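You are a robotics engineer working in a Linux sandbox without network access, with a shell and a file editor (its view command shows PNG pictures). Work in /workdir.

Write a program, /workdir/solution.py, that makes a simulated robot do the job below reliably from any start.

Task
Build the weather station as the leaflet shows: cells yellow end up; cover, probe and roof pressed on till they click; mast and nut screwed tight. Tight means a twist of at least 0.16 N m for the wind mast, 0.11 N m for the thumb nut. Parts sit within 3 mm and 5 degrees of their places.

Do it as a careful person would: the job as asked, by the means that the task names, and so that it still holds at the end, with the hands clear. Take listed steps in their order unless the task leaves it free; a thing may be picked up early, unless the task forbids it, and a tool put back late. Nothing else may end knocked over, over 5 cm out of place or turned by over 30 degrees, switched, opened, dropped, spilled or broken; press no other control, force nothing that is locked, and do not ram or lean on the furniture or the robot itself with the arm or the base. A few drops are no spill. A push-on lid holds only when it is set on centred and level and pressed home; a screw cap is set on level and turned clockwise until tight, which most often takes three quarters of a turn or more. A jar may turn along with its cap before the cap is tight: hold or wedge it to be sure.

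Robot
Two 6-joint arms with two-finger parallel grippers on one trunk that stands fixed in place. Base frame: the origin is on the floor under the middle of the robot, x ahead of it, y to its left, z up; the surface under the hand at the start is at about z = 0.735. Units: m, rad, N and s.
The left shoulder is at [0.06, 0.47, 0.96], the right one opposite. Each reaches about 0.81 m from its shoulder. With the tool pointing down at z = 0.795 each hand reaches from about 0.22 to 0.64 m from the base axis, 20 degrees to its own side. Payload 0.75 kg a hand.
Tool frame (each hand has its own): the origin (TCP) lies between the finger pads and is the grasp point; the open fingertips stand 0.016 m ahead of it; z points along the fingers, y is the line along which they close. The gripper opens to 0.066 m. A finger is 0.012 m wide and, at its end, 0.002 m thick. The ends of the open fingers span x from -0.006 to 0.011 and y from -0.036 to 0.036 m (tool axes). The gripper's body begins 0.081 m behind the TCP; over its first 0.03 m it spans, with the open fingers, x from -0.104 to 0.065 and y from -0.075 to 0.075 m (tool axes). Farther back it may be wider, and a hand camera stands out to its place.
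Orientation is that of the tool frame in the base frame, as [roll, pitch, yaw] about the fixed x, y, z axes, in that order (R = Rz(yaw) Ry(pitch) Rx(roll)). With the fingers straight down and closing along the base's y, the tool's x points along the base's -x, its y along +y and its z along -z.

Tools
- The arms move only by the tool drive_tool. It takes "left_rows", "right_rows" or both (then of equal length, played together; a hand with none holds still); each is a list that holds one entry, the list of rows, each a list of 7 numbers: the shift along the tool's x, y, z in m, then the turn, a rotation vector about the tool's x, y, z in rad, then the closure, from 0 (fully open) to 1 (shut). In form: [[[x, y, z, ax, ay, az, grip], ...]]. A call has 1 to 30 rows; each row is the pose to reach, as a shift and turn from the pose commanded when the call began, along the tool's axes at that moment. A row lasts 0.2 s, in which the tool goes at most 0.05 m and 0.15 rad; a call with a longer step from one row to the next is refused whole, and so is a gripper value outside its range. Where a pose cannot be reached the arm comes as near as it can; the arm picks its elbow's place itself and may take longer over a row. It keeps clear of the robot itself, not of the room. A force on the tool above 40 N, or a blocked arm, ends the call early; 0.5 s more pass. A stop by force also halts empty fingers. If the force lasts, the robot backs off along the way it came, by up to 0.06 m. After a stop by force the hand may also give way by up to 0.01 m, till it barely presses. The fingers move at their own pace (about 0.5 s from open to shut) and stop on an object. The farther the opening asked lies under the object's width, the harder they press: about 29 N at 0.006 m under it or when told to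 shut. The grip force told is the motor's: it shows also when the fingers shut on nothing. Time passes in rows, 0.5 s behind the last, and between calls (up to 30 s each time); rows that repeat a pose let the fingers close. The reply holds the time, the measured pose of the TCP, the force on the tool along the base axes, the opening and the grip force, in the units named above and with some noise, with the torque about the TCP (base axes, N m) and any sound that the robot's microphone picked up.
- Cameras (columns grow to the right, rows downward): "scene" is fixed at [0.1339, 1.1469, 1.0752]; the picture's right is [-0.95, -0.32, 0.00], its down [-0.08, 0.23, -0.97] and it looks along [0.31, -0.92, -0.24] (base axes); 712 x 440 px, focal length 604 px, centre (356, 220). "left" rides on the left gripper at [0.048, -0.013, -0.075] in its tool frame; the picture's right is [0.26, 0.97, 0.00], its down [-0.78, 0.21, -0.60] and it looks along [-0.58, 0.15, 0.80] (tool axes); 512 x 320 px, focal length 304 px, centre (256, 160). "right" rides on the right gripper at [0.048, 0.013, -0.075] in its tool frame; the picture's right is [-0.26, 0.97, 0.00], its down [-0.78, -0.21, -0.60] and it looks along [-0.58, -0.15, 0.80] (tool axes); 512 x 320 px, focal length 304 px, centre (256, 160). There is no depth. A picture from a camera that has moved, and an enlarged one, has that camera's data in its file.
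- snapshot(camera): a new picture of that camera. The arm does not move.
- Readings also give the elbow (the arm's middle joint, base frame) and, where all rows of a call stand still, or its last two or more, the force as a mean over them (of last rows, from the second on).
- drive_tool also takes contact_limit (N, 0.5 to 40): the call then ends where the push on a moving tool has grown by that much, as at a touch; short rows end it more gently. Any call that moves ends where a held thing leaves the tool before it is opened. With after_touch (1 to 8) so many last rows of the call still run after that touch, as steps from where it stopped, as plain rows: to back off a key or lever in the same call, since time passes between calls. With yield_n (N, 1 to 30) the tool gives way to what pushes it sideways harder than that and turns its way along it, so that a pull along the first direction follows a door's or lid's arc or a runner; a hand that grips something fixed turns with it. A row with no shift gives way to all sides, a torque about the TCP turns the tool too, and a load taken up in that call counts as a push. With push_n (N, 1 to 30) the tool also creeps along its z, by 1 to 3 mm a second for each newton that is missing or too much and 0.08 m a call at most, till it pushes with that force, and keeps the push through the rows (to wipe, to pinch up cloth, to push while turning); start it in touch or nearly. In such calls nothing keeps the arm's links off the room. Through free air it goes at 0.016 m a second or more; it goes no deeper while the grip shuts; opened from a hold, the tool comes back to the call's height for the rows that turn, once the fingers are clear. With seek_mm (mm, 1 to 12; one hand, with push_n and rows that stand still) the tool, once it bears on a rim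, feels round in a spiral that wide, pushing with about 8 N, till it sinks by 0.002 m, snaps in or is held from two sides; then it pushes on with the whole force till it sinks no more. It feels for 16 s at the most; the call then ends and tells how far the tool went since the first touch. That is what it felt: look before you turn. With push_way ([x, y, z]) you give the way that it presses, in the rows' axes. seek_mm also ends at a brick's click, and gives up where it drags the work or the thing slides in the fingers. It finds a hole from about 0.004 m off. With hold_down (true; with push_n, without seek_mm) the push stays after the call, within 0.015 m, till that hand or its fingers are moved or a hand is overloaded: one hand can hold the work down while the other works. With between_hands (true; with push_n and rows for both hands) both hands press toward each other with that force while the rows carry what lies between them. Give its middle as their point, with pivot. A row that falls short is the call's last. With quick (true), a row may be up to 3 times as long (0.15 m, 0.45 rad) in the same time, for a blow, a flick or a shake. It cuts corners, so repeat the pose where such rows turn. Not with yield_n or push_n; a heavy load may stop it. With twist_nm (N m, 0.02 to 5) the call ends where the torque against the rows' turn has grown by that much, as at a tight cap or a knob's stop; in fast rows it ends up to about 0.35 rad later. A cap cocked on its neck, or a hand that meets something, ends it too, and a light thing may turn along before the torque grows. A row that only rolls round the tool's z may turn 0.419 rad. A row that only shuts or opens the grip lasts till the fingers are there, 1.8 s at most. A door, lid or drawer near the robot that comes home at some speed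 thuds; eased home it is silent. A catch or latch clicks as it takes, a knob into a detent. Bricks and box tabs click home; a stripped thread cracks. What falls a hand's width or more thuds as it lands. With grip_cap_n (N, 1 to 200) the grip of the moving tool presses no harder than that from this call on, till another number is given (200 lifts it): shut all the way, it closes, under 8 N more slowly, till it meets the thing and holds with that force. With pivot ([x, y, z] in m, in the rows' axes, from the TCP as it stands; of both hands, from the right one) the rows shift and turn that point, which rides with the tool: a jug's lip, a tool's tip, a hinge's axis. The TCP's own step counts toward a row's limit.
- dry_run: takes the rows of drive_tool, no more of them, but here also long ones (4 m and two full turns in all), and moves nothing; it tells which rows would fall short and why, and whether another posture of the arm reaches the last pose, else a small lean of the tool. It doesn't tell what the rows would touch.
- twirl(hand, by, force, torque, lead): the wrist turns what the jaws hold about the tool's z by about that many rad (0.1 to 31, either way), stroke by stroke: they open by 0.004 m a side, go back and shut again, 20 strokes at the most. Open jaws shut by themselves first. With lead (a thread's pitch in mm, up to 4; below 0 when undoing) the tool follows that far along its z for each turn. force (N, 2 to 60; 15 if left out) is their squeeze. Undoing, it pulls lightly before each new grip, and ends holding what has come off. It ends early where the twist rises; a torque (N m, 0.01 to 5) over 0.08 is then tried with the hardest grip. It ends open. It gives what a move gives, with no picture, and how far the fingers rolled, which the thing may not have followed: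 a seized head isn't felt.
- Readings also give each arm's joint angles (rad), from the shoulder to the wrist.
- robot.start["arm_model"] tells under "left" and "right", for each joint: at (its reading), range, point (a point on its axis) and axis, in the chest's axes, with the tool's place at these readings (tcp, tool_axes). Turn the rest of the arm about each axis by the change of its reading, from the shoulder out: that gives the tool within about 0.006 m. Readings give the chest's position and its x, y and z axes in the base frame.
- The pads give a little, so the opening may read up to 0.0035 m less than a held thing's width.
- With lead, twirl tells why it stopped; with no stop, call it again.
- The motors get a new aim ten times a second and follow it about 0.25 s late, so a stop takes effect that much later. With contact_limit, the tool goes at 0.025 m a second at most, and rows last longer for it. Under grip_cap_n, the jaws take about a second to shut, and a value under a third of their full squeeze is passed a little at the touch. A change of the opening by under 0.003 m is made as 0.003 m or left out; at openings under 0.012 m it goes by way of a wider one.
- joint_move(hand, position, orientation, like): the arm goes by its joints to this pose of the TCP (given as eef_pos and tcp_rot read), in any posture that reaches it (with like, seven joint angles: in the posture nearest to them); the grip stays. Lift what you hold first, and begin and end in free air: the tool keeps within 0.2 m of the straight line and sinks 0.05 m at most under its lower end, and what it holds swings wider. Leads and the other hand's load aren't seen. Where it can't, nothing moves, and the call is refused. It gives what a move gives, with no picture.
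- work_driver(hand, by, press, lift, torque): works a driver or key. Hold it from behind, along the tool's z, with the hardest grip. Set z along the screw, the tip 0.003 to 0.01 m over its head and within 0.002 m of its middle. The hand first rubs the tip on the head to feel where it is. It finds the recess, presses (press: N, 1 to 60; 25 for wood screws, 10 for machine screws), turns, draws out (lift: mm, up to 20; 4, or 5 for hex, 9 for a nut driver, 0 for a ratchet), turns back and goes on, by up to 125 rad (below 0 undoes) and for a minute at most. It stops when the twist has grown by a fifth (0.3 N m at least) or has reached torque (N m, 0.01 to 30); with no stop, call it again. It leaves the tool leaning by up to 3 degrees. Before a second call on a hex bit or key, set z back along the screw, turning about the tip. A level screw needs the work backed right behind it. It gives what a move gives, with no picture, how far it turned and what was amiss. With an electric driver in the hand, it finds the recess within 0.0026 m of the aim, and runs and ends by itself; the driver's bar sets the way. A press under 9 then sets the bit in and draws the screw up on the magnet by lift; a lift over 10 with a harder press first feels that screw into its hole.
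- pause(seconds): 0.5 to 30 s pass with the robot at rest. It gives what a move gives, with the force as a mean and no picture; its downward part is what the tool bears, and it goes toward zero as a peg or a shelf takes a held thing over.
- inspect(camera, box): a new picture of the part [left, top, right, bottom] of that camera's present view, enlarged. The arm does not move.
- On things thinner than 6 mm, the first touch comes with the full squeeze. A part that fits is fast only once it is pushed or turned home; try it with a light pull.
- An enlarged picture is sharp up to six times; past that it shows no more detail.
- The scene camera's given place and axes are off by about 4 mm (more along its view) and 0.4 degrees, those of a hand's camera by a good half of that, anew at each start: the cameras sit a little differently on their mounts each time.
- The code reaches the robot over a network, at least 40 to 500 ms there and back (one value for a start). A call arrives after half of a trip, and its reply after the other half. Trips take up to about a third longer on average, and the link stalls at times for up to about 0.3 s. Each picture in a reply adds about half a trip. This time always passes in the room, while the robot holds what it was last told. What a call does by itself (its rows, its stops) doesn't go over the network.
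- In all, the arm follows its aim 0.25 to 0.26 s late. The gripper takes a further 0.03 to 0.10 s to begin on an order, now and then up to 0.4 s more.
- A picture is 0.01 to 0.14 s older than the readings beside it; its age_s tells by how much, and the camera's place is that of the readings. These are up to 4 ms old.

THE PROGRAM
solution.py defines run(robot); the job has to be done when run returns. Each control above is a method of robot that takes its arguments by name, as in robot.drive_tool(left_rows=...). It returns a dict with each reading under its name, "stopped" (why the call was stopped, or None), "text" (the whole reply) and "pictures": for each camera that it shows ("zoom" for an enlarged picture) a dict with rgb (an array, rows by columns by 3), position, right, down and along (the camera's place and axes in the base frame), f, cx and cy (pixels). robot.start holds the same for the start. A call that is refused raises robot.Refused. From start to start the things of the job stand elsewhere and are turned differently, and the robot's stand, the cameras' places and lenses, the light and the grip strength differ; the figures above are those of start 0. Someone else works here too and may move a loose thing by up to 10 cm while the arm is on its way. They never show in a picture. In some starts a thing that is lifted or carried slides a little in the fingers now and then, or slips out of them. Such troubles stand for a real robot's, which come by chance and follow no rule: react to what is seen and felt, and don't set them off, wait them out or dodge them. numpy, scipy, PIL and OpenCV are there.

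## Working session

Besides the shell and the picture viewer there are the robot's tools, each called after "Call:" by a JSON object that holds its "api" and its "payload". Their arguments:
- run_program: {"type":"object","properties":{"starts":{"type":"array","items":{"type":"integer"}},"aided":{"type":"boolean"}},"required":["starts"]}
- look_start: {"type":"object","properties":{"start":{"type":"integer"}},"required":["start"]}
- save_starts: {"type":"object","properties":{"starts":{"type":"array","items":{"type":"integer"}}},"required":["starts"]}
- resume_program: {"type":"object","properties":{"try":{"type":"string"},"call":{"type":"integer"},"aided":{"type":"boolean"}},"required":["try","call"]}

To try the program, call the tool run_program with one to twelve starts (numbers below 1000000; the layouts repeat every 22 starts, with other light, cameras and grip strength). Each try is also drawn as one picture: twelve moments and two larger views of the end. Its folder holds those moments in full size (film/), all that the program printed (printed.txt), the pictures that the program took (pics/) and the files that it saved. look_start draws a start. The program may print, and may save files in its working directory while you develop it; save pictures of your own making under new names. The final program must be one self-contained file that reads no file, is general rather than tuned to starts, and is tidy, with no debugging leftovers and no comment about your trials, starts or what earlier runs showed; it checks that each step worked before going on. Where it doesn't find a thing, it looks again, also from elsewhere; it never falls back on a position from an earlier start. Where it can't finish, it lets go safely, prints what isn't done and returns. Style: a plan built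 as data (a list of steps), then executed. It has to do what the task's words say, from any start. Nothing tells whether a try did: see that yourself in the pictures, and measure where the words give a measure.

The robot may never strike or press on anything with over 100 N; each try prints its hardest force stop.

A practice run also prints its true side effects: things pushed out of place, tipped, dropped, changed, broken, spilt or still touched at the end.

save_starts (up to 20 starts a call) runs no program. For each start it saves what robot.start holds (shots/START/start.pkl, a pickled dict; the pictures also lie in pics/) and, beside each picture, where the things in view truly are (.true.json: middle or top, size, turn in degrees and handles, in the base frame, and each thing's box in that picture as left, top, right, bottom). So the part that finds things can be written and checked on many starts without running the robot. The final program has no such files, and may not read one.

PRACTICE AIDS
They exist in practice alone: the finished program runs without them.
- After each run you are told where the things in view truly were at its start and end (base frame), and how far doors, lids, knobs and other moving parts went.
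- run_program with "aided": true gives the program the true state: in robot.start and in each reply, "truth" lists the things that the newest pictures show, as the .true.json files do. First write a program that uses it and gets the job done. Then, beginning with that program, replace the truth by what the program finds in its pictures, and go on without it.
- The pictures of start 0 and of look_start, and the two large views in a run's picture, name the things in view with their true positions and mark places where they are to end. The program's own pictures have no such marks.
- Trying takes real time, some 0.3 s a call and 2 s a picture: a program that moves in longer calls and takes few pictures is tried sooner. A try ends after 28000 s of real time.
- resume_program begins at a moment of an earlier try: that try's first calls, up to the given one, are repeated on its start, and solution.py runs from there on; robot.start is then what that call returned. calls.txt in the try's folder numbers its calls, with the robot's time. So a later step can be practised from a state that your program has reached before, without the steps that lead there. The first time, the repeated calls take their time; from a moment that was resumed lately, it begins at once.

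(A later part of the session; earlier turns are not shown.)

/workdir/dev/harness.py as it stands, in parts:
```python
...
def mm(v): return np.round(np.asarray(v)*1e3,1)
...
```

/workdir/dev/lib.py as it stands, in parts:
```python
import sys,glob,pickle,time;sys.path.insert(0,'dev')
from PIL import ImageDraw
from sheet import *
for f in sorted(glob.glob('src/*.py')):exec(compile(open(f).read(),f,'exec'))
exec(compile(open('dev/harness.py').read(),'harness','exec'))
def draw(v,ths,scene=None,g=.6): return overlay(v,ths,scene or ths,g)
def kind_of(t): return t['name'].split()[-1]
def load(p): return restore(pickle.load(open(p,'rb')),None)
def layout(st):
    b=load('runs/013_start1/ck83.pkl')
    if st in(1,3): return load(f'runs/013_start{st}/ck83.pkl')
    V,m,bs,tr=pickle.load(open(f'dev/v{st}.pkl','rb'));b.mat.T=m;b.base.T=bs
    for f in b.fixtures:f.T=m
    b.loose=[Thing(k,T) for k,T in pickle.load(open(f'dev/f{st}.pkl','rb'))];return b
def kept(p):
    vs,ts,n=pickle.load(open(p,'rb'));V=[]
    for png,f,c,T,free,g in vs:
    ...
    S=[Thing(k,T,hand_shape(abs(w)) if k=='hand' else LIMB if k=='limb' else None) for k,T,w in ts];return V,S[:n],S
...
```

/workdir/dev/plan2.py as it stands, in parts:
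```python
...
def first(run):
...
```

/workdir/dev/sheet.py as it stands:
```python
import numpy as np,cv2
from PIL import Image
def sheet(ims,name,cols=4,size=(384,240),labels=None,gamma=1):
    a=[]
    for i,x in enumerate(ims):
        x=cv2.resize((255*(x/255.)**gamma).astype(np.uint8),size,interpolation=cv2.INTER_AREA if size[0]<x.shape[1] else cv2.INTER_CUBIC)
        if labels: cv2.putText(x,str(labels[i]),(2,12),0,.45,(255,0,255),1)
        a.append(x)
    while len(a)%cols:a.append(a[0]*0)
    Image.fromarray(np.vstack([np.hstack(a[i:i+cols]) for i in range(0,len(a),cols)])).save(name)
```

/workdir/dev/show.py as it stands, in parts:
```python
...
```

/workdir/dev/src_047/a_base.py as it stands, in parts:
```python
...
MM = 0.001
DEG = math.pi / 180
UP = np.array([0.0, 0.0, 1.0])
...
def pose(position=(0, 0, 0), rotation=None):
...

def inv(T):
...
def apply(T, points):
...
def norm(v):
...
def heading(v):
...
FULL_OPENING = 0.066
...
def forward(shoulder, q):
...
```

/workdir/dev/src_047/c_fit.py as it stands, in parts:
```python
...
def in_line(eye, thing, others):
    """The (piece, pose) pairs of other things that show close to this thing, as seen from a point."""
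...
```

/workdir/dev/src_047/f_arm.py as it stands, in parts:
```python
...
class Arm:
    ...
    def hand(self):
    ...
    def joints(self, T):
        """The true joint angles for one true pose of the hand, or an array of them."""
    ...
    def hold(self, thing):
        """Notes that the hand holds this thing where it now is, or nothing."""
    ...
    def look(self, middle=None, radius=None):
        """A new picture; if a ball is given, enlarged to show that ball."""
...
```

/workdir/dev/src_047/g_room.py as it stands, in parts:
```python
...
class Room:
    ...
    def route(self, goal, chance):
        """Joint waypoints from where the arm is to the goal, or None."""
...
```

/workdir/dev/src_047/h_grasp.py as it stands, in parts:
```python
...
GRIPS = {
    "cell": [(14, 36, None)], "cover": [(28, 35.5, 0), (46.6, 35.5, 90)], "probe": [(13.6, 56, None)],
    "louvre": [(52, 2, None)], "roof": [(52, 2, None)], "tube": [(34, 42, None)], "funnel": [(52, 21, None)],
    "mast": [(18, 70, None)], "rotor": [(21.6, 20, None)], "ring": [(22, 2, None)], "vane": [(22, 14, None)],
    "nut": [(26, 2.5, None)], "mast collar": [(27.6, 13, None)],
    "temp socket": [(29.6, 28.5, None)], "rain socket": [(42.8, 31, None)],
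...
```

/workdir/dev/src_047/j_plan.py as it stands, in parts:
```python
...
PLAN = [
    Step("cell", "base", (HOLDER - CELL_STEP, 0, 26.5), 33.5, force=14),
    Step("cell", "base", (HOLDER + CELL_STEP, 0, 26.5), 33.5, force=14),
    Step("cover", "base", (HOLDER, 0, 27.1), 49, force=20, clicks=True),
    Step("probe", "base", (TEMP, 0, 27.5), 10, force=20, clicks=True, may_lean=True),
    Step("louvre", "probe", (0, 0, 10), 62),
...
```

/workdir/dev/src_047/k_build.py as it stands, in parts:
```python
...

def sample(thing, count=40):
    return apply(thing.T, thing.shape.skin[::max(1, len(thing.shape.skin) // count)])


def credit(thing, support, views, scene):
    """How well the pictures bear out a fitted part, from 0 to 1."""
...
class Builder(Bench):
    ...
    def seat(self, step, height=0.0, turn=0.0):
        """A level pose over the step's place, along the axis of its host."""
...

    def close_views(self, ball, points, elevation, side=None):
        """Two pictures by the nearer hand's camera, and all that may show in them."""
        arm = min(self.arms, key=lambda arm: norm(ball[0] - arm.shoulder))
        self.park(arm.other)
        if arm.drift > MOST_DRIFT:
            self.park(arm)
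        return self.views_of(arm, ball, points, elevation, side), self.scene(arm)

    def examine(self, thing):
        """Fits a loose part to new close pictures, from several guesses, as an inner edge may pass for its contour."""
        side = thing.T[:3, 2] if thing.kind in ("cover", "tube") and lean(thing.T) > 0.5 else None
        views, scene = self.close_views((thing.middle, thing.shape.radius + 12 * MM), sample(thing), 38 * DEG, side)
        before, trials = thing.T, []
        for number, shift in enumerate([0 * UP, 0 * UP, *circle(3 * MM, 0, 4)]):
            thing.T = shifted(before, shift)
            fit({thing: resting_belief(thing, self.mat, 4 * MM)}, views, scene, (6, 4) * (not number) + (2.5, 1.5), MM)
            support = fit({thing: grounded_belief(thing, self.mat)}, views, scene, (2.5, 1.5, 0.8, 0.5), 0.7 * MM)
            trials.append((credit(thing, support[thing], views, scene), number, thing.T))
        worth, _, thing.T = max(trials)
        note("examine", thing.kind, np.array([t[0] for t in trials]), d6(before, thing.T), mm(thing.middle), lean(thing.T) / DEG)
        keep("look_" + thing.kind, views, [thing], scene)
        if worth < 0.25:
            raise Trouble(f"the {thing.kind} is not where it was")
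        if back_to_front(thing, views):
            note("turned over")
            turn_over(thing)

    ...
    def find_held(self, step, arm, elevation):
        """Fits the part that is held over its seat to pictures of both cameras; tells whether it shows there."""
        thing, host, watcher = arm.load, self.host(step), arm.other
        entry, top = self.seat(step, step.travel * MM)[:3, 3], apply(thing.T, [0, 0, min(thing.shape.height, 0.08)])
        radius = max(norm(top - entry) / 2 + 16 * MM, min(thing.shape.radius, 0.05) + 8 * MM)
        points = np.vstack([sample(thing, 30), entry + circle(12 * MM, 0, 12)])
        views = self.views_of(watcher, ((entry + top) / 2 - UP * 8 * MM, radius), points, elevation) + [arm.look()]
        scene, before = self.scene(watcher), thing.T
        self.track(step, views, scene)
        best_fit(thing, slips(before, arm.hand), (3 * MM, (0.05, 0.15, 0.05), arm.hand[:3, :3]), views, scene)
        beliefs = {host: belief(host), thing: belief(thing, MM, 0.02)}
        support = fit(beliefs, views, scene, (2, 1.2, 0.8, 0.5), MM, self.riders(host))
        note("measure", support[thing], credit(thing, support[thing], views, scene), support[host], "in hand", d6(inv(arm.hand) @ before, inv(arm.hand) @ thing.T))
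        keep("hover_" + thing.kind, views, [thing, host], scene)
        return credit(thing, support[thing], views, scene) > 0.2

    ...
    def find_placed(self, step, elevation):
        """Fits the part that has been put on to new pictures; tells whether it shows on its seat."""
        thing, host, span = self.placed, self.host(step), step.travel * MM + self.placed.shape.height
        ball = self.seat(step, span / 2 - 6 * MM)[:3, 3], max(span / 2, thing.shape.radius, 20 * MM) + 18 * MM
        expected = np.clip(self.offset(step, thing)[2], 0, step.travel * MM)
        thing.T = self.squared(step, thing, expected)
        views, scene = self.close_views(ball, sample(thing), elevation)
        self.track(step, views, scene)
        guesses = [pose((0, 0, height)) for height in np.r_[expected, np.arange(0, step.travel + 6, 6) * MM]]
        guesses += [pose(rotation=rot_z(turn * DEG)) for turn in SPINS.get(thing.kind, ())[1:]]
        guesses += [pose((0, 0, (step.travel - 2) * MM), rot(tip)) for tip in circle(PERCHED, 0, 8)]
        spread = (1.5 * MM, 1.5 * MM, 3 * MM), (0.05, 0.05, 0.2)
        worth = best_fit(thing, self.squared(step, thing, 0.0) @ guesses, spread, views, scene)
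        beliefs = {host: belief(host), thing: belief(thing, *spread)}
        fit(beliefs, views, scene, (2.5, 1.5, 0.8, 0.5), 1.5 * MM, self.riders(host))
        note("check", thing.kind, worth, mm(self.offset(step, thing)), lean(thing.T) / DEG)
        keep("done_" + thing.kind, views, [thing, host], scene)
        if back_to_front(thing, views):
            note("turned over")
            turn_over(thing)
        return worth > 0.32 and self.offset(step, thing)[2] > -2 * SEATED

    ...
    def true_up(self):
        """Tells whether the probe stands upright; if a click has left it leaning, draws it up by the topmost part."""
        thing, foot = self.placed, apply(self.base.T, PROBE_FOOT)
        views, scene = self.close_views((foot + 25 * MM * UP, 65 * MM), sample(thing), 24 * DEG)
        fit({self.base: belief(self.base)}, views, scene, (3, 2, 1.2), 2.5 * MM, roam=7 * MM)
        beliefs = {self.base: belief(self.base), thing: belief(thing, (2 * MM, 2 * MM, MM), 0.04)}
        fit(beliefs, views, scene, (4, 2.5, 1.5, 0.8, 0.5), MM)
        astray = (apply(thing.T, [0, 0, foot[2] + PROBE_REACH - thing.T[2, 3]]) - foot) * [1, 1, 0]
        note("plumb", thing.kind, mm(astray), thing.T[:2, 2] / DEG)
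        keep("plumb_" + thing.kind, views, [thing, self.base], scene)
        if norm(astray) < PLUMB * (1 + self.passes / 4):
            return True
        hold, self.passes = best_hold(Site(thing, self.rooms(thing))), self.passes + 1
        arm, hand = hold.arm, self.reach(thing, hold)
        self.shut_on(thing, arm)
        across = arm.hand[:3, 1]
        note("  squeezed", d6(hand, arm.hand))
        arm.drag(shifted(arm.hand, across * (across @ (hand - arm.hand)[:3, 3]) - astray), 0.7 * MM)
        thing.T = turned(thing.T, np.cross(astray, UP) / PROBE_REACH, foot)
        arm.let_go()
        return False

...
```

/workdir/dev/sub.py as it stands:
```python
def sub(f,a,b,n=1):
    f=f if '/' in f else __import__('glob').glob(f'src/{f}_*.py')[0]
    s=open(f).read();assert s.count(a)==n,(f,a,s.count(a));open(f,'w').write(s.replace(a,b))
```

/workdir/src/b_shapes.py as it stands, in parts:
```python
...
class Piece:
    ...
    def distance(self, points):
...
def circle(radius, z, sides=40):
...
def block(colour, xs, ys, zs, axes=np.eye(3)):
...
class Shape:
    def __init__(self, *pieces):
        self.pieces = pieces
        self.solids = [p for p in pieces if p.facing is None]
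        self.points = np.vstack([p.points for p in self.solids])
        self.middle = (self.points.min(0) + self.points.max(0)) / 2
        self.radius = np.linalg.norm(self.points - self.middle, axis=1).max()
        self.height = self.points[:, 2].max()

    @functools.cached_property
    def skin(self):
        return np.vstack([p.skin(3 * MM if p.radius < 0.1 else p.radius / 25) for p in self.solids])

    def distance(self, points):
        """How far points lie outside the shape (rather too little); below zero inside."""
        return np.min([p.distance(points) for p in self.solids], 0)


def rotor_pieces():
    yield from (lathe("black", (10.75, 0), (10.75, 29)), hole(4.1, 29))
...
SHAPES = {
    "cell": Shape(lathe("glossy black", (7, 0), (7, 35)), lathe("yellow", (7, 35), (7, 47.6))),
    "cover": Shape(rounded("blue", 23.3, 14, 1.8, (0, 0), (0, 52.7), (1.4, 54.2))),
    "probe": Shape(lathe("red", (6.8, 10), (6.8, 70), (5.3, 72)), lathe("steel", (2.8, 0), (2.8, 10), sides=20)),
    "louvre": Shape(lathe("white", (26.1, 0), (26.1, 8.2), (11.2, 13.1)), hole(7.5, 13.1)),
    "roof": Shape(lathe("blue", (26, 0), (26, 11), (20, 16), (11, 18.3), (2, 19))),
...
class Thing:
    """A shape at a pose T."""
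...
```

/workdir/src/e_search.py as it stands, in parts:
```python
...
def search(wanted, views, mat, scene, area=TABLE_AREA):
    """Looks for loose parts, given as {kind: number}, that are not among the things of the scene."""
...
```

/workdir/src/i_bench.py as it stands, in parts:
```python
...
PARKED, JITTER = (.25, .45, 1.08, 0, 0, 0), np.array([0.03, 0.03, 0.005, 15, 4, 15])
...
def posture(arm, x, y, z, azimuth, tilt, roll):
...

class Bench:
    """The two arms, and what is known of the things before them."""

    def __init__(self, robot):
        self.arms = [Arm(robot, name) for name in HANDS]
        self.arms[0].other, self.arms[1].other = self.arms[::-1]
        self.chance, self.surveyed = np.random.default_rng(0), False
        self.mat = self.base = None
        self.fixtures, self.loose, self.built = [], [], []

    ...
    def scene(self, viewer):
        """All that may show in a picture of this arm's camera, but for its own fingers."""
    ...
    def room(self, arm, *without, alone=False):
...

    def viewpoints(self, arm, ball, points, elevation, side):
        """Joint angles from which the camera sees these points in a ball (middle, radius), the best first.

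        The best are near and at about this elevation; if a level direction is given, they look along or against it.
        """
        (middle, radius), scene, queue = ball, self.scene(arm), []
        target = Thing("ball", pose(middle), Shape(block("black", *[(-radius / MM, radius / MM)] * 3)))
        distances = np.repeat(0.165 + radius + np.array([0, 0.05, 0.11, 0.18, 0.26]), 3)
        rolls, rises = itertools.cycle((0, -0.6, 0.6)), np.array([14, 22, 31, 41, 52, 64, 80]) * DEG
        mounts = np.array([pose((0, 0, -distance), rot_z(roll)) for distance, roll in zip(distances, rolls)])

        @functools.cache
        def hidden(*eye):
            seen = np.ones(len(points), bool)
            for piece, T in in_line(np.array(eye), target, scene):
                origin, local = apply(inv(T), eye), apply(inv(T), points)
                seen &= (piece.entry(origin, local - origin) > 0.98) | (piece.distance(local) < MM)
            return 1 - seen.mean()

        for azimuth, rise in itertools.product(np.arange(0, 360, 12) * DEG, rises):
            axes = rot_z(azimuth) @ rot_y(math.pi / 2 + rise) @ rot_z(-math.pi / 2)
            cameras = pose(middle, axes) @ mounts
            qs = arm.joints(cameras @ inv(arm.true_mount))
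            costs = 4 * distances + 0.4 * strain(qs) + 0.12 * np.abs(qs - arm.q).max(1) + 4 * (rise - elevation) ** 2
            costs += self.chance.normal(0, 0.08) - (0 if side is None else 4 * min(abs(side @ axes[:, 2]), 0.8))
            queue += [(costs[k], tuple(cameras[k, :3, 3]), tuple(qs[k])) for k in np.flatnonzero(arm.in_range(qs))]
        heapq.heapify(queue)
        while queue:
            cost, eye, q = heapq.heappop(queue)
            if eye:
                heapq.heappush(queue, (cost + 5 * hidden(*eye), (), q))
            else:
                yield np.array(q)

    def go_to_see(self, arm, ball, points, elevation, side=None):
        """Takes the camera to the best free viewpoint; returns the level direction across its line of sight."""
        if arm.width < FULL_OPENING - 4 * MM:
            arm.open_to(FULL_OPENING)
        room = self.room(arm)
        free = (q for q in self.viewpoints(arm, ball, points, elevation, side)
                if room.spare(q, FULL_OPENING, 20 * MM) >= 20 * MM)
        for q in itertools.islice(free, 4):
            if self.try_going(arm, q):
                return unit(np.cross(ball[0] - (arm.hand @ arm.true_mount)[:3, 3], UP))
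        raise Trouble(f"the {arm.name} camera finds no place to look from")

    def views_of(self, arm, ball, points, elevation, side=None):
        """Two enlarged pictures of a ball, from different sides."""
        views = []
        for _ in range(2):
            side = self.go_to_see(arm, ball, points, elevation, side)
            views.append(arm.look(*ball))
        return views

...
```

```bash
cd /workdir && export OMP_NUM_THREADS=1 OPENBLAS_NUM_THREADS=1; cat dev/sim.py; cat > dev/e40.py <<'E'
exec(open('dev/lib.py').read())
import re
for d in sorted(glob.glob('runs/04[2-7]_*')):
    L=open(d+'/log.txt').read().splitlines();prev=None;pend=None
    for l in L:
        m=re.match(r'== checkpoint (\d+)',l)
        if 'is not where it was' in l and 'TROUBLE' in l: pend=l.split()[3]
        if m:
            if pend and prev:
                a,b=load(f'{d}/ck{prev}.pkl'),load(f'{d}/ck{m.group(1)}.pkl')
                A=[t for t in a.loose if t.kind==pend and all(norm(t.middle-u.middle)>.012 for u in b.loose if u.kind==pend)]
                B=[t for t in b.loose if t.kind==pend and all(norm(t.middle-u.middle)>.012 for u in a.loose if u.kind==pend)]
                print(d[5:],pend,[mm(t.middle).round() for t in A],'->',[mm(t.middle).round() for t in B],round(norm(A[0].middle-B[0].middle)*1e3) if A and B else '')
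            prev=m.group(1);pend=None
E
python3 dev/e40.py | sed 's/array//g'
```

```text
# planner-only simulation: sim.py SEED N run...
exec(open('dev/plan2.py').read())
LOG=[]
def note(*a): 
    if a[0] in('shut in','aside','swing'): LOG.append(' '.join(f'{x:.1f}' if isinstance(x,float) else str(x) for x in (a[:2] if a[0]!='shut in' else a)))
class Sim(Builder):
    def examine(s,t):pass
    def pick(s,t,h,rise):
        s.cur=t;s.worst=max(s.worst,(h.cost,t.kind))
        if t is s.placed: s.loose.append(s.built.pop());s.placed=None
    def set_down(s,arm,sites): s.cur.T=sites[0].thing.T;LOG.append(f'>{s.cur.kind}{np.round(s.cur.middle[:2],2)}L{lean(s.cur.T)/DEG:.0f}')
    def swing_base(s,socket,T): best_hold(Site(s.base,s.rooms(s.base),end=T,spot=socket));LOG.append('swing');s.move_station(T)
    def room_all(s):
        for _ in range(12):
            if not s.make_room():return
        raise Trouble('loop')
    def do(s,step,move=None):
        s.placed=None
        if move: move(s);s.room_all()
        s.fetch(step);t=s.cur;t.T=s.seat(step);t.shape=HUBS.get(t.kind,t.shape);s.loose.remove(t);s.built.append(t)
def sim(run):
    b=first(run);b.__class__=Sim;b.worst=(0,'');LOG.clear();return b
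def mover(rng,step):
    def f(b):
        t=min([t for t in b.loose if t.kind==step.part],key=lambda t:norm(b.offset(step,t)));T0=t.T
        for _ in range(200):
            a=rng.uniform(0,7);t.T=shifted(turned(T0,rng.uniform(-.5,.5)*UP,apply(T0,t.shape.middle)),rng.uniform(.035,.1)*np.array([math.cos(a),math.sin(a),0]))
            t.T[2,3]-=heights_over_ground(apply(t.T,t.shape.points),b.mat).min()
            if not on_edge(t,b.mat) and all(overlap(t,o)<-8*MM for o in b.things(t)): LOG.append(f'MOVED {t.kind} {np.round(T0[:2,3],2)}->{np.round(t.T[:2,3],2)}');return
        t.T=T0
    return f
if sys.argv[0].endswith('sim.py'):
  rng=np.random.default_rng(int(sys.argv[1]))
  for run in sys.argv[3:]:
    for n in range(max(1,int(sys.argv[2]))):
        b=sim(run);t0=time.time();k=rng.choice([i for i,s in enumerate(PLAN) if not any(t.kind==s.part and at_home(t,b.mat) for t in b.loose)]) if int(sys.argv[2]) else 99
        try:
            b.room_all()
            if k<99: LOG.clear()
            for i,step in enumerate(PLAN[:k+1]):
                if k<99 and i<k:
                    t=min([t for t in b.loose if t.kind==step.part],key=lambda t:norm(b.offset(step,t)));t.T=b.seat(step);b.loose.remove(t);b.built.append(t);b.worst=(0,'')
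                else: b.do(step,i==k and mover(rng,step))
            r='ok'
        except Trouble as e: r=f'FAIL {e}'
        print(run,np.round(b.base.T[:2,3],2),r,f'{time.time()-t0:.0f}s worst {b.worst[0]:.1f} {b.worst[1]} |',' | '.join(LOG),flush=True)
042_start35 roof [([440., 571., 745.])] -> [([374., 615., 745.])] 79
043_start48 tube [] -> [] 
043_start48 tube [] -> [] 
043_start52 roof [([530., 262., 755.])] -> [([589., 296., 755.])] 68
043_start53 funnel [([ 638., -131.,  760.])] -> [([ 594., -106.,  760.])] 51
043_start60 vane [] -> [] 
043_start60 vane [] -> [] 
043_start60 vane [] -> [] 
043_start61 vane [] -> [] 
044_start66 louvre [] -> [] 
044_start67 ring [([570., -82., 749.])] -> [([ 602., -130.,  749.])] 58
044_start75 louvre [] -> [] 
044_start75 louvre [] -> [] 
044_start75 louvre [] -> [] 
044_start75 louvre [] -> [] 
044_start78 louvre [([416., 138., 751.])] -> [([463., 125., 752.])] 49
044_start82 louvre [([626., 240., 752.])] -> [([526., 255., 752.])] 100
044_start83 nut [([ 464., -299.,  753.])] -> [([ 422., -354.,  752.])] 70
045_start75 nut [([ 475., -211.,  754.])] -> [([ 466., -128.,  753.])] 83
046_start100 louvre [([415., 139., 751.])] -> [([451.,  83., 751.])] 66
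046_start70 vane [([310., 147., 754.])] -> [([272., 193., 754.])] 59
046_start71 louvre [([326., 229., 742.])] -> [([331., 172., 741.])] 57
046_start74 cover [([588., 513., 755.])] -> [([627., 592., 750.])] 89
046_start77 louvre [([516., 447., 751.])] -> [([584., 425., 752.])] 72
047_start94 roof [([310., 238., 745.])] -> [([255., 251., 745.])] 57
047_start95 louvre [([546., 301., 751.])] -> [([573., 374., 751.])] 77
047_start96 louvre [([697., 378., 751.])] -> [] 
```

```bash
cd /workdir && export OMP_NUM_THREADS=1 OPENBLAS_NUM_THREADS=1; grep -vE "swoop|  low|trials" runs/047_start98/log.txt | sed -n '/step 11/,$p' | cut -c1-200 | head -40; ls runs/047_start98/*mast* | head -12; f=$(ls runs/047_start98/o*look_mast.jpg | sed -n 3p); g=$(ls runs/047_start98/o*pre_mast.jpg | sed -n 3p); python3 dev/show.py 047_start98 ${f:18:4}_look ${g:18:4}_pre
```

```text
#### step 11 mast
examine mast [0.64 0.63 0.49 0.48 0.51 0.49] [0.2 0.3 0.2]mm [ 0.1  0.1 -1.7]deg [ 539.3 -171.9  835.5] 0.14
hold right 35.00 Style(tilt=0.6108652381980153, roll=0, span=18, low=70, azimuth=None, along=None, endwise=False) 0.40 direct
pre (0.8666666666666667, 39) 0.87 [-0.3 -0.2 -0.5]mm [0.  0.1 0. ]deg
shut 16.30 18 [0.5 0.8 0.7]mm [0.1 0.2 0.2]deg
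FORCED DROP 0.81 [498.8  22.8 802.5]
TROUBLE mast dropped
base [0.13, 0.78]
stock 4 {'mast': 1} []
== checkpoint 928 stock real=2468 cpu=180 sim=2265
  track 0.73 base [ 0.6  0.3 -0. ]mm [-0.  -0.   0.2]deg slips [-0.9 -0.4] [-0.9 -0. ]
check mast 0.46 [-5.9 -3.3 -0.4] 3.20
  track 0.72 base [-0.7 -2.3  0. ]mm [-0.  -0.  -0.1]deg slips [ 1.4 -1.1] [-0.2 -1.6]
check mast 0.31 [ 1.7 -1.5  0.6] 2.14
  track 0.83 base [0.7 1.2 0. ]mm [-0.  0. -0.]deg slips [-0.2 -0.4] [ 0.5 -0.4]
check mast 0.29 [6.  1.4 9.9] 23.27
hold left 35.00 Style(tilt=0.6108652381980153, roll=0, span=18, low=70, azimuth=None, along=None, endwise=False) 0.46 direct
pre (0.5106382978723404, 24) 0.51 [ 0.2  0.4 -0.2]mm [ 0. -0. -0.]deg
width 0.00
TROUBLE mast the fingers did not get the mast
base [0.12, 0.79]
stock 4 {'mast': 1} [('rotor', np.float64(0.49))]
== checkpoint 1127 stock real=2787 cpu=227 sim=2674
  track 0.83 base [-0.3 -0.3 -0. ]mm [-0. -0. -0.]deg slips [-0.2 -0. ] [ 0.2 -0.6]
check mast 0.45 [-2.1  0.  -1.8] 1.42
wind mast left 40.00 51.00 -51.00 [0. 0. 0.]
pre (0.5652173913043478, 26) 0.57 [0.2 0.2 0. ]mm [-0.1  0.1  0. ]deg
  sight (0.49019607843137253, 25) 0.49 [ 0.5  0.8 -0.1]
  idle [-0.8 -1.7 -0.7] 0.17 [ 3.3  1.6 -1.6]
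  sight (0.6274509803921569, 32) 0.63 [0.7 0.2 0.1]
  idle [-0.8 -1.2 -1.5] 0.08 [ 1.1  1.2 -0.2]
  sight (0.48, 24) 0.48 [-0.5  0.6 -0.1]
  idle [-0.5 -1.6 -0.9] 0.21 [ 0.6 -0.2 -0.3]
  sight (0.6153846153846154, 32) 0.62 [-0.1  0.2 -0. ]
width 0.00
TROUBLE mast the fingers did not get the mast
base [0.2, 0.72]
stock 4 {} [('rotor', np.float64(0.46))]
== checkpoint 1242 stock real=2960 cpu=243 sim=2920
  track 0.79 base [ 0.  -1.5 -0. ]mm [ 0.  -0.  -0.1]deg slips [0.8 0.6] [ 0.6 -1.2]
runs/047_start98/o0745_look_mast.jpg
runs/047_start98/o0745_look_mast.pkl
runs/047_start98/o0748_pre_mast.jpg
runs/047_start98/o0748_pre_mast.pkl
runs/047_start98/o0935_done_mast.jpg
runs/047_start98/o0935_done_mast.pkl
runs/047_start98/o0943_done_mast.jpg
runs/047_start98/o0943_done_mast.pkl
runs/047_start98/o0948_done_mast.jpg
runs/047_start98/o0948_done_mast.pkl
runs/047_start98/o0951_pre_mast.jpg
runs/047_start98/o0951_pre_mast.pkl
29 tiles
```

View /workdir/pics/a.png

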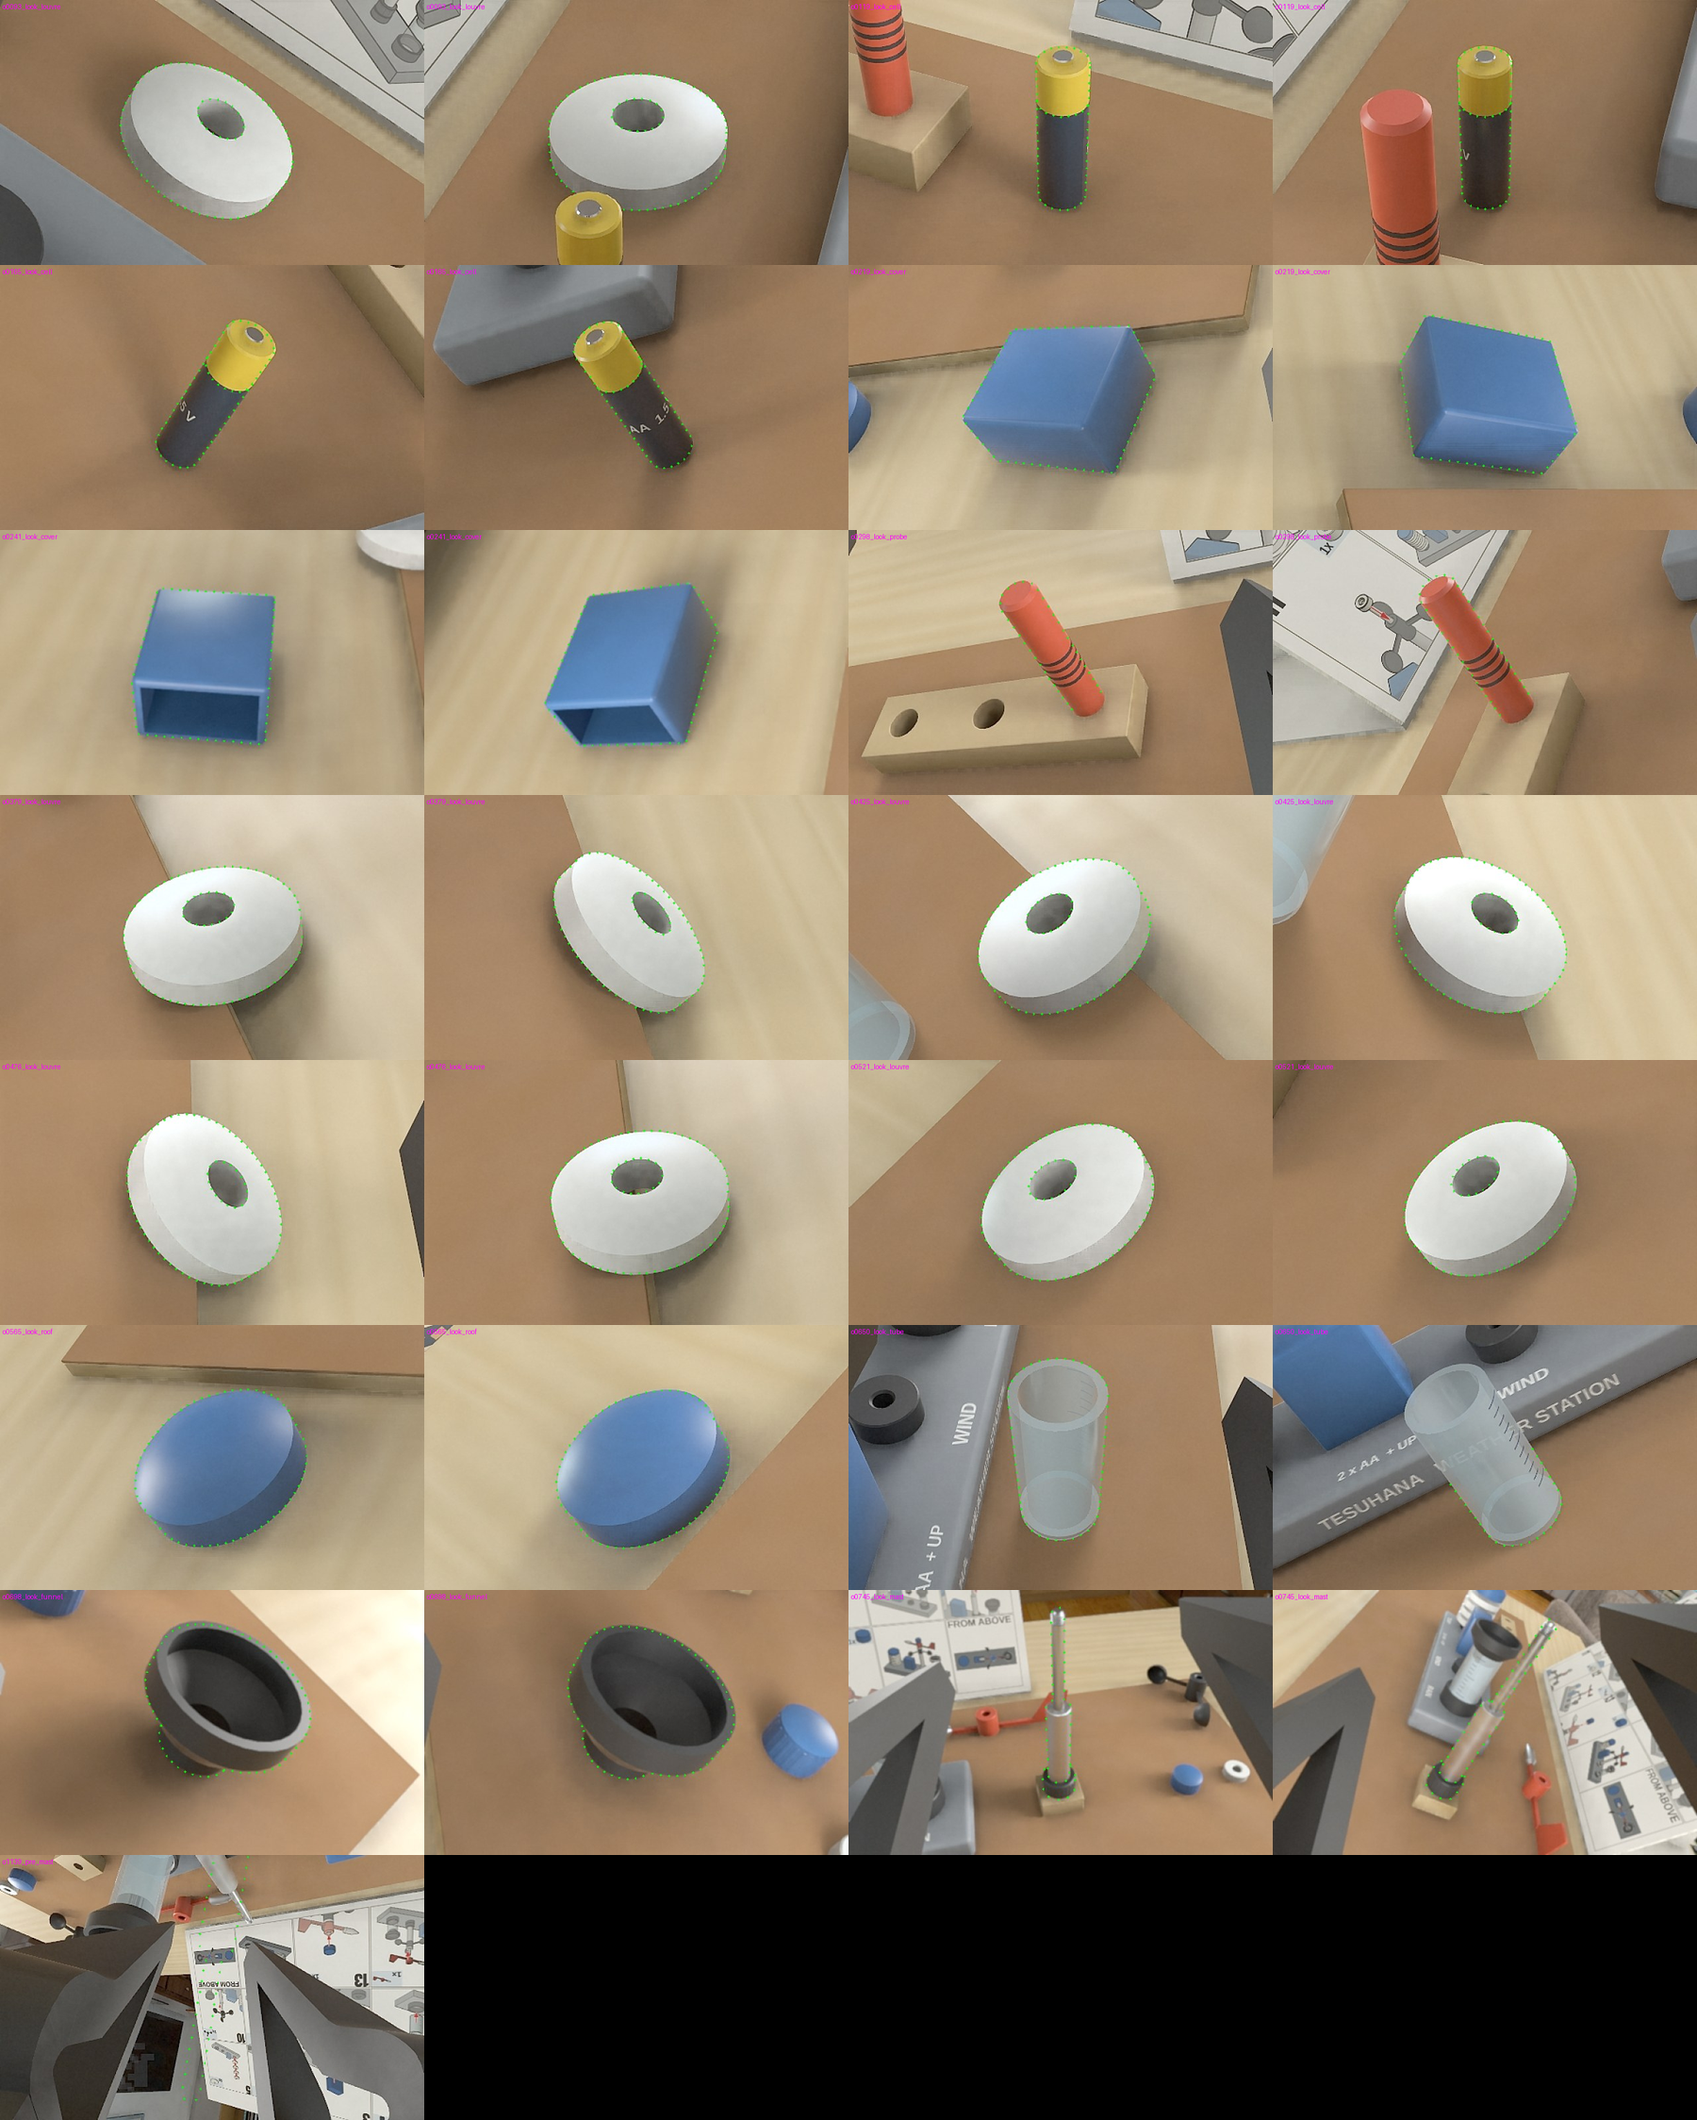

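```bash
cd /workdir && export OMP_NUM_THREADS=1 OPENBLAS_NUM_THREADS=1; python3 - <<'E'
exec(open('dev/sub.py').read())
sub('i','''class Bench:
    """The two arms''','''class Subject:
    """A ball that a camera is to show, and the points in it that count: those of a part, and any others."""

    def __init__(self, thing, middle, radius, *others):
        skin = thing.shape.skin
        self.middle, self.radius = middle, radius
        self.points = np.vstack([apply(thing.T, skin[::max(1, len(skin) // 40)]), *others])
        self.box = Thing("box", pose(middle), Shape(block("black", *[(-radius / MM, radius / MM)] * 3)))
        self.bad_backgrounds = SHAPES["leaflet"].solids if thing.shape.solids[0].colour == "white" else []

    def lost(self, eye, scene):
        """The share of the points that are hidden from here, or do not stand out."""
        seen = np.ones(len(self.points), bool)
        for piece, T in in_line(np.array(eye), self.box, scene):
            origin, local = apply(inv(T), eye), apply(inv(T), self.points)
            beyond = math.inf if piece in self.bad_backgrounds else 0.98
            seen &= (piece.entry(origin, local - origin) >= beyond) | (piece.distance(local) < MM)
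        return 1 - seen.mean()


class Bench:
    """The two arms''')
sub('i','''    def viewpoints(self, arm, ball, points, elevation, side):
        """Joint angles from which the camera sees these points in a ball (middle, radius), the best first.
''','''    def viewpoints(self, arm, subject, elevation, side):
        """Joint angles from which the camera sees a subject, the best first.
''')
sub('i','''        (middle, radius), scene, queue = ball, self.scene(arm), []
        target = Thing("ball", pose(middle), Shape(block("black", *[(-radius / MM, radius / MM)] * 3)))
        distances = np.repeat(0.165 + radius + ''','''        lost, queue = functools.cache(functools.partial(subject.lost, scene=self.scene(arm))), []
        distances = np.repeat(0.165 + subject.radius + ''')
sub('i','''
        @functools.cache
        def hidden(*eye):
            seen = np.ones(len(points), bool)
            for piece, T in in_line(np.array(eye), target, scene):
                origin, local = apply(inv(T), eye), apply(inv(T), points)
                seen &= (piece.entry(origin, local - origin) > 0.98) | (piece.distance(local) < MM)
            return 1 - seen.mean()

''','')
sub('i','cameras = pose(middle, axes) @ mounts','cameras = pose(subject.middle, axes) @ mounts')
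sub('i','5 * hidden(*eye)','5 * lost(eye)')
sub('i','def go_to_see(self, arm, ball, points, elevation, side=None):','def go_to_see(self, arm, subject, elevation, side=None):')
sub('i','self.viewpoints(arm, ball, points, elevation, side)','self.viewpoints(arm, subject, elevation, side)')
sub('i','np.cross(ball[0] - (arm.hand','np.cross(subject.middle - (arm.hand')
sub('i','''    def views_of(self, arm, ball, points, elevation, side=None):
        """Two enlarged pictures of a ball, from different sides."""''','''    def views_of(self, arm, subject, elevation, side=None):
        """Two enlarged pictures of a subject, from different sides."""''')
sub('i','''            side = self.go_to_see(arm, ball, points, elevation, side)
            views.append(arm.look(*ball))''','''            side = self.go_to_see(arm, subject, elevation, side)
            views.append(arm.look(subject.middle, subject.radius))''')
sub('k','''def sample(thing, count=40):
    return apply(thing.T, thing.shape.skin[::max(1, len(thing.shape.skin) // count)])


''','')
sub('k','def close_views(self, ball, points, elevation, side=None):','def close_views(self, subject, elevation, side=None):')
sub('k','norm(ball[0] - arm.shoulder)','norm(subject.middle - arm.shoulder)')
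sub('k','self.views_of(arm, ball, points, elevation, side)','self.views_of(arm, subject, elevation, side)')
sub('k','self.close_views((thing.middle, thing.shape.radius + 12 * MM), sample(thing), 38 * DEG, side)','self.close_views(Subject(thing, thing.middle, thing.shape.radius + 12 * MM), 38 * DEG, side)')
sub('k','''        points = np.vstack([sample(thing, 30), entry + circle(12 * MM, 0, 12)])
        views = self.views_of(watcher, ((entry + top) / 2 - UP * 8 * MM, radius), points, elevation) + [arm.look()]''',
'''        subject = Subject(thing, (entry + top) / 2 - UP * 8 * MM, radius, entry + circle(12 * MM, 0, 16))
        views = self.views_of(watcher, subject, elevation) + [arm.look()]''')
sub('k','self.close_views(ball, sample(thing), elevation)','self.close_views(Subject(thing, *ball), elevation)')
sub('k','self.close_views((foot + 25 * MM * UP, 65 * MM), sample(thing), 24 * DEG)','self.close_views(Subject(thing, foot + 25 * MM * UP, 65 * MM), 24 * DEG)')
E
cat > dev/e41.py <<'E'
# which views would be taken of a held pale part
exec(open('dev/lib.py').read())
import re
note=lambda *a:None
kind=sys.argv[1]
def setq(arm,q): arm.read=forward(arm.shoulder,q-arm.errors[:6])
for d in sys.argv[2:]:
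  for f in sorted(glob.glob(f'runs/{d}/o*hover_{kind}.pkl'))[:1]:
    n=int(f.split('/o')[-1][:4]);ck=max(k for k in (int(re.search(r'ck(\d+)',p).group(1)) for p in glob.glob(f'runs/{d}/ck*.pkl')) if k<n)
    b=load(f'runs/{d}/ck{ck}.pkl');V,(t,h),S=kept(f);H=[s for s in S if s.kind=='hand'][0].T;step=PLAN[len(b.built)]
    arm=min(b.arms,key=lambda a:norm(a.shoulder-[s for s in S if s.kind=='limb'][1].T[:3,3]));setq(arm,arm.joints(H));arm.width=GRIPS[kind][0][0]*MM;w=arm.other;w.width=FULL_OPENING
    b.loose=[x for x in b.loose if x.kind!=kind]+[t];arm.hold(t)
    def tg(a,q):
        p=b.room(a).route(q,b.chance)
        if p:setq(a,q)
        return bool(p)
    b.try_going=tg;setq(w,posture(w,*PARKED))
    entry,top=b.seat(step,step.travel*MM)[:3,3],apply(t.T,[0,0,t.shape.height]);r=max(norm(top-entry)/2+16*MM,t.shape.radius+8*MM)
    s=Subject(t,(entry+top)/2-UP*8*MM,r,entry+circle(12*MM,0,16));side=None;out=''
    def desc(e): v=s.middle-e;return f'az {heading(v)/DEG:4.0f} el {math.asin(-v[2]/norm(v))/DEG:2.0f} d {norm(v):.2f} lost {s.lost(e,b.scene(w)):.2f} | '
    for k in range(2): side=b.go_to_see(w,s,20*DEG,side);out+=desc((w.hand@w.true_mount)[:3,3])
    print(d,arm.name[0],'NEW',out,'OLD',desc(V[0].eye),desc(V[1].eye))
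E
R="047_start88 047_start89 047_start91 047_start101 047_start102 047_start103 047_start104 046_start71 046_start77 044_start69 046_start105 046_start85"; python3 dev/e41.py ring $R; python3 dev/e41.py louvre $R
```

```text
047_start88 r NEW az -120 el 22 d 0.19 lost 0.07 | az  -60 el 22 d 0.19 lost 0.31 |  OLD az -120 el 21 d 0.19 lost 0.06 |  az  -60 el 22 d 0.19 lost 0.31 | 
047_start89 l NEW az  108 el 22 d 0.19 lost 0.07 | az   72 el 14 d 0.19 lost 0.21 |  OLD az  107 el 22 d 0.19 lost 0.07 |  az  -11 el 15 d 0.30 lost 1.00 | 
047_start91 r NEW az -108 el 22 d 0.24 lost 0.13 | az  -60 el 14 d 0.24 lost 0.30 |  OLD az -107 el 22 d 0.24 lost 0.15 |  az   -0 el 22 d 0.30 lost 1.00 | 
047_start101 r NEW az -108 el 22 d 0.24 lost 0.07 | az  -60 el 14 d 0.30 lost 0.25 |  OLD az -108 el 31 d 0.19 lost 0.10 |  az   12 el 14 d 0.37 lost 1.00 | 
047_start102 r NEW az -108 el 22 d 0.24 lost 0.16 | az  -60 el 22 d 0.24 lost 0.36 |  OLD az -108 el 22 d 0.24 lost 0.16 |  az   12 el 21 d 0.30 lost 1.00 | 
047_start103 r NEW az -108 el 31 d 0.19 lost 0.13 | az  -60 el 14 d 0.24 lost 0.45 |  OLD az -108 el 31 d 0.19 lost 0.13 |  az   12 el 14 d 0.37 lost 1.00 | 
047_start104 r NEW az  -96 el 22 d 0.24 lost 0.13 | az  -60 el 14 d 0.24 lost 0.30 |  OLD az  -96 el 23 d 0.24 lost 0.15 |  az   12 el 22 d 0.30 lost 1.00 | 
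046_start71 r NEW az -108 el 22 d 0.24 lost 0.12 | az  -72 el 14 d 0.24 lost 0.28 |  OLD az -108 el 22 d 0.24 lost 0.12 |  az    0 el 22 d 0.30 lost 1.00 | 
046_start77 r NEW az  -96 el 22 d 0.24 lost 0.07 | az  -60 el 14 d 0.24 lost 0.25 |  OLD az  -96 el 22 d 0.24 lost 0.07 |  az   24 el 14 d 0.30 lost 1.00 | 
044_start69 r NEW az -108 el 22 d 0.24 lost 0.00 | az  -60 el 14 d 0.24 lost 0.24 |  OLD az -108 el 32 d 0.19 lost 0.01 |  az  -60 el 14 d 0.24 lost 0.22 | 
046_start105 r NEW az -108 el 22 d 0.24 lost 0.18 | az  -60 el 14 d 0.30 lost 0.34 |  OLD az -108 el 22 d 0.24 lost 0.18 |  az   12 el 15 d 0.30 lost 1.00 | 
046_start85 r NEW az -108 el 31 d 0.19 lost 0.07 | az  -72 el 31 d 0.19 lost 0.28 |  OLD az -108 el 31 d 0.19 lost 0.07 |  az   24 el 22 d 0.30 lost 1.00 | 
047_start88 l NEW az   84 el 22 d 0.46 lost 0.04 | az   48 el 31 d 0.25 lost 0.23 |  OLD az   84 el 14 d 0.46 lost 0.00 |  az   49 el 31 d 0.25 lost 0.21 | 
047_start89 l NEW az   96 el 14 d 0.46 lost 0.00 | az   72 el 14 d 0.46 lost 0.05 |  OLD az   72 el 14 d 0.46 lost 0.05 |  az   96 el 14 d 0.46 lost 0.00 | 
047_start91 l NEW az   96 el 14 d 0.46 lost 0.00 | az   60 el 14 d 0.46 lost 0.07 |  OLD az   84 el 14 d 0.46 lost 0.02 |  az   24 el 32 d 0.31 lost 0.75 | 
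047_start101 l NEW az   96 el 14 d 0.46 lost 0.11 | az   72 el 14 d 0.46 lost 0.18 |  OLD az   96 el 15 d 0.46 lost 0.11 |  az   11 el 31 d 0.31 lost 0.82 | 
047_start102 l NEW az   96 el 14 d 0.46 lost 0.00 | az   60 el 22 d 0.38 lost 0.16 |  OLD az   96 el 14 d 0.46 lost 0.00 |  az   60 el 14 d 0.46 lost 0.14 | 
047_start103 l NEW az   96 el 22 d 0.46 lost 0.02 | az   60 el 22 d 0.38 lost 0.23 |  OLD az   72 el 14 d 0.46 lost 0.12 |  az   -0 el 22 d 0.46 lost 1.00 | 
047_start104 l NEW az   96 el 14 d 0.46 lost 0.09 | az   60 el 14 d 0.38 lost 0.28 |  OLD az   84 el 14 d 0.46 lost 0.11 |  az    1 el 31 d 0.31 lost 0.86 | 
046_start71 l NEW az   96 el 14 d 0.46 lost 0.02 | az   60 el 14 d 0.38 lost 0.16 |  OLD az   96 el 14 d 0.46 lost 0.02 |  az   60 el 14 d 0.38 lost 0.16 | 
046_start77 l NEW az   96 el 14 d 0.46 lost 0.04 | az   60 el 14 d 0.46 lost 0.19 |  OLD az   96 el 14 d 0.46 lost 0.04 |  az   60 el 14 d 0.46 lost 0.18 | 
044_start69 l NEW az   84 el 22 d 0.46 lost 0.02 | az   60 el 22 d 0.46 lost 0.07 |  OLD az   84 el 22 d 0.46 lost 0.00 |  az   60 el 31 d 0.25 lost 0.18 | 
046_start105 l NEW az   72 el 22 d 0.46 lost 0.02 | az   96 el 14 d 0.46 lost 0.00 |  OLD az   96 el 21 d 0.46 lost 0.00 |  az   60 el 31 d 0.25 lost 0.21 | 
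046_start85 l NEW az   96 el 22 d 0.46 lost 0.07 | az   60 el 14 d 0.46 lost 0.07 |  OLD az   72 el 22 d 0.46 lost 0.12 |  az  108 el 21 d 0.46 lost 0.09 | 
```

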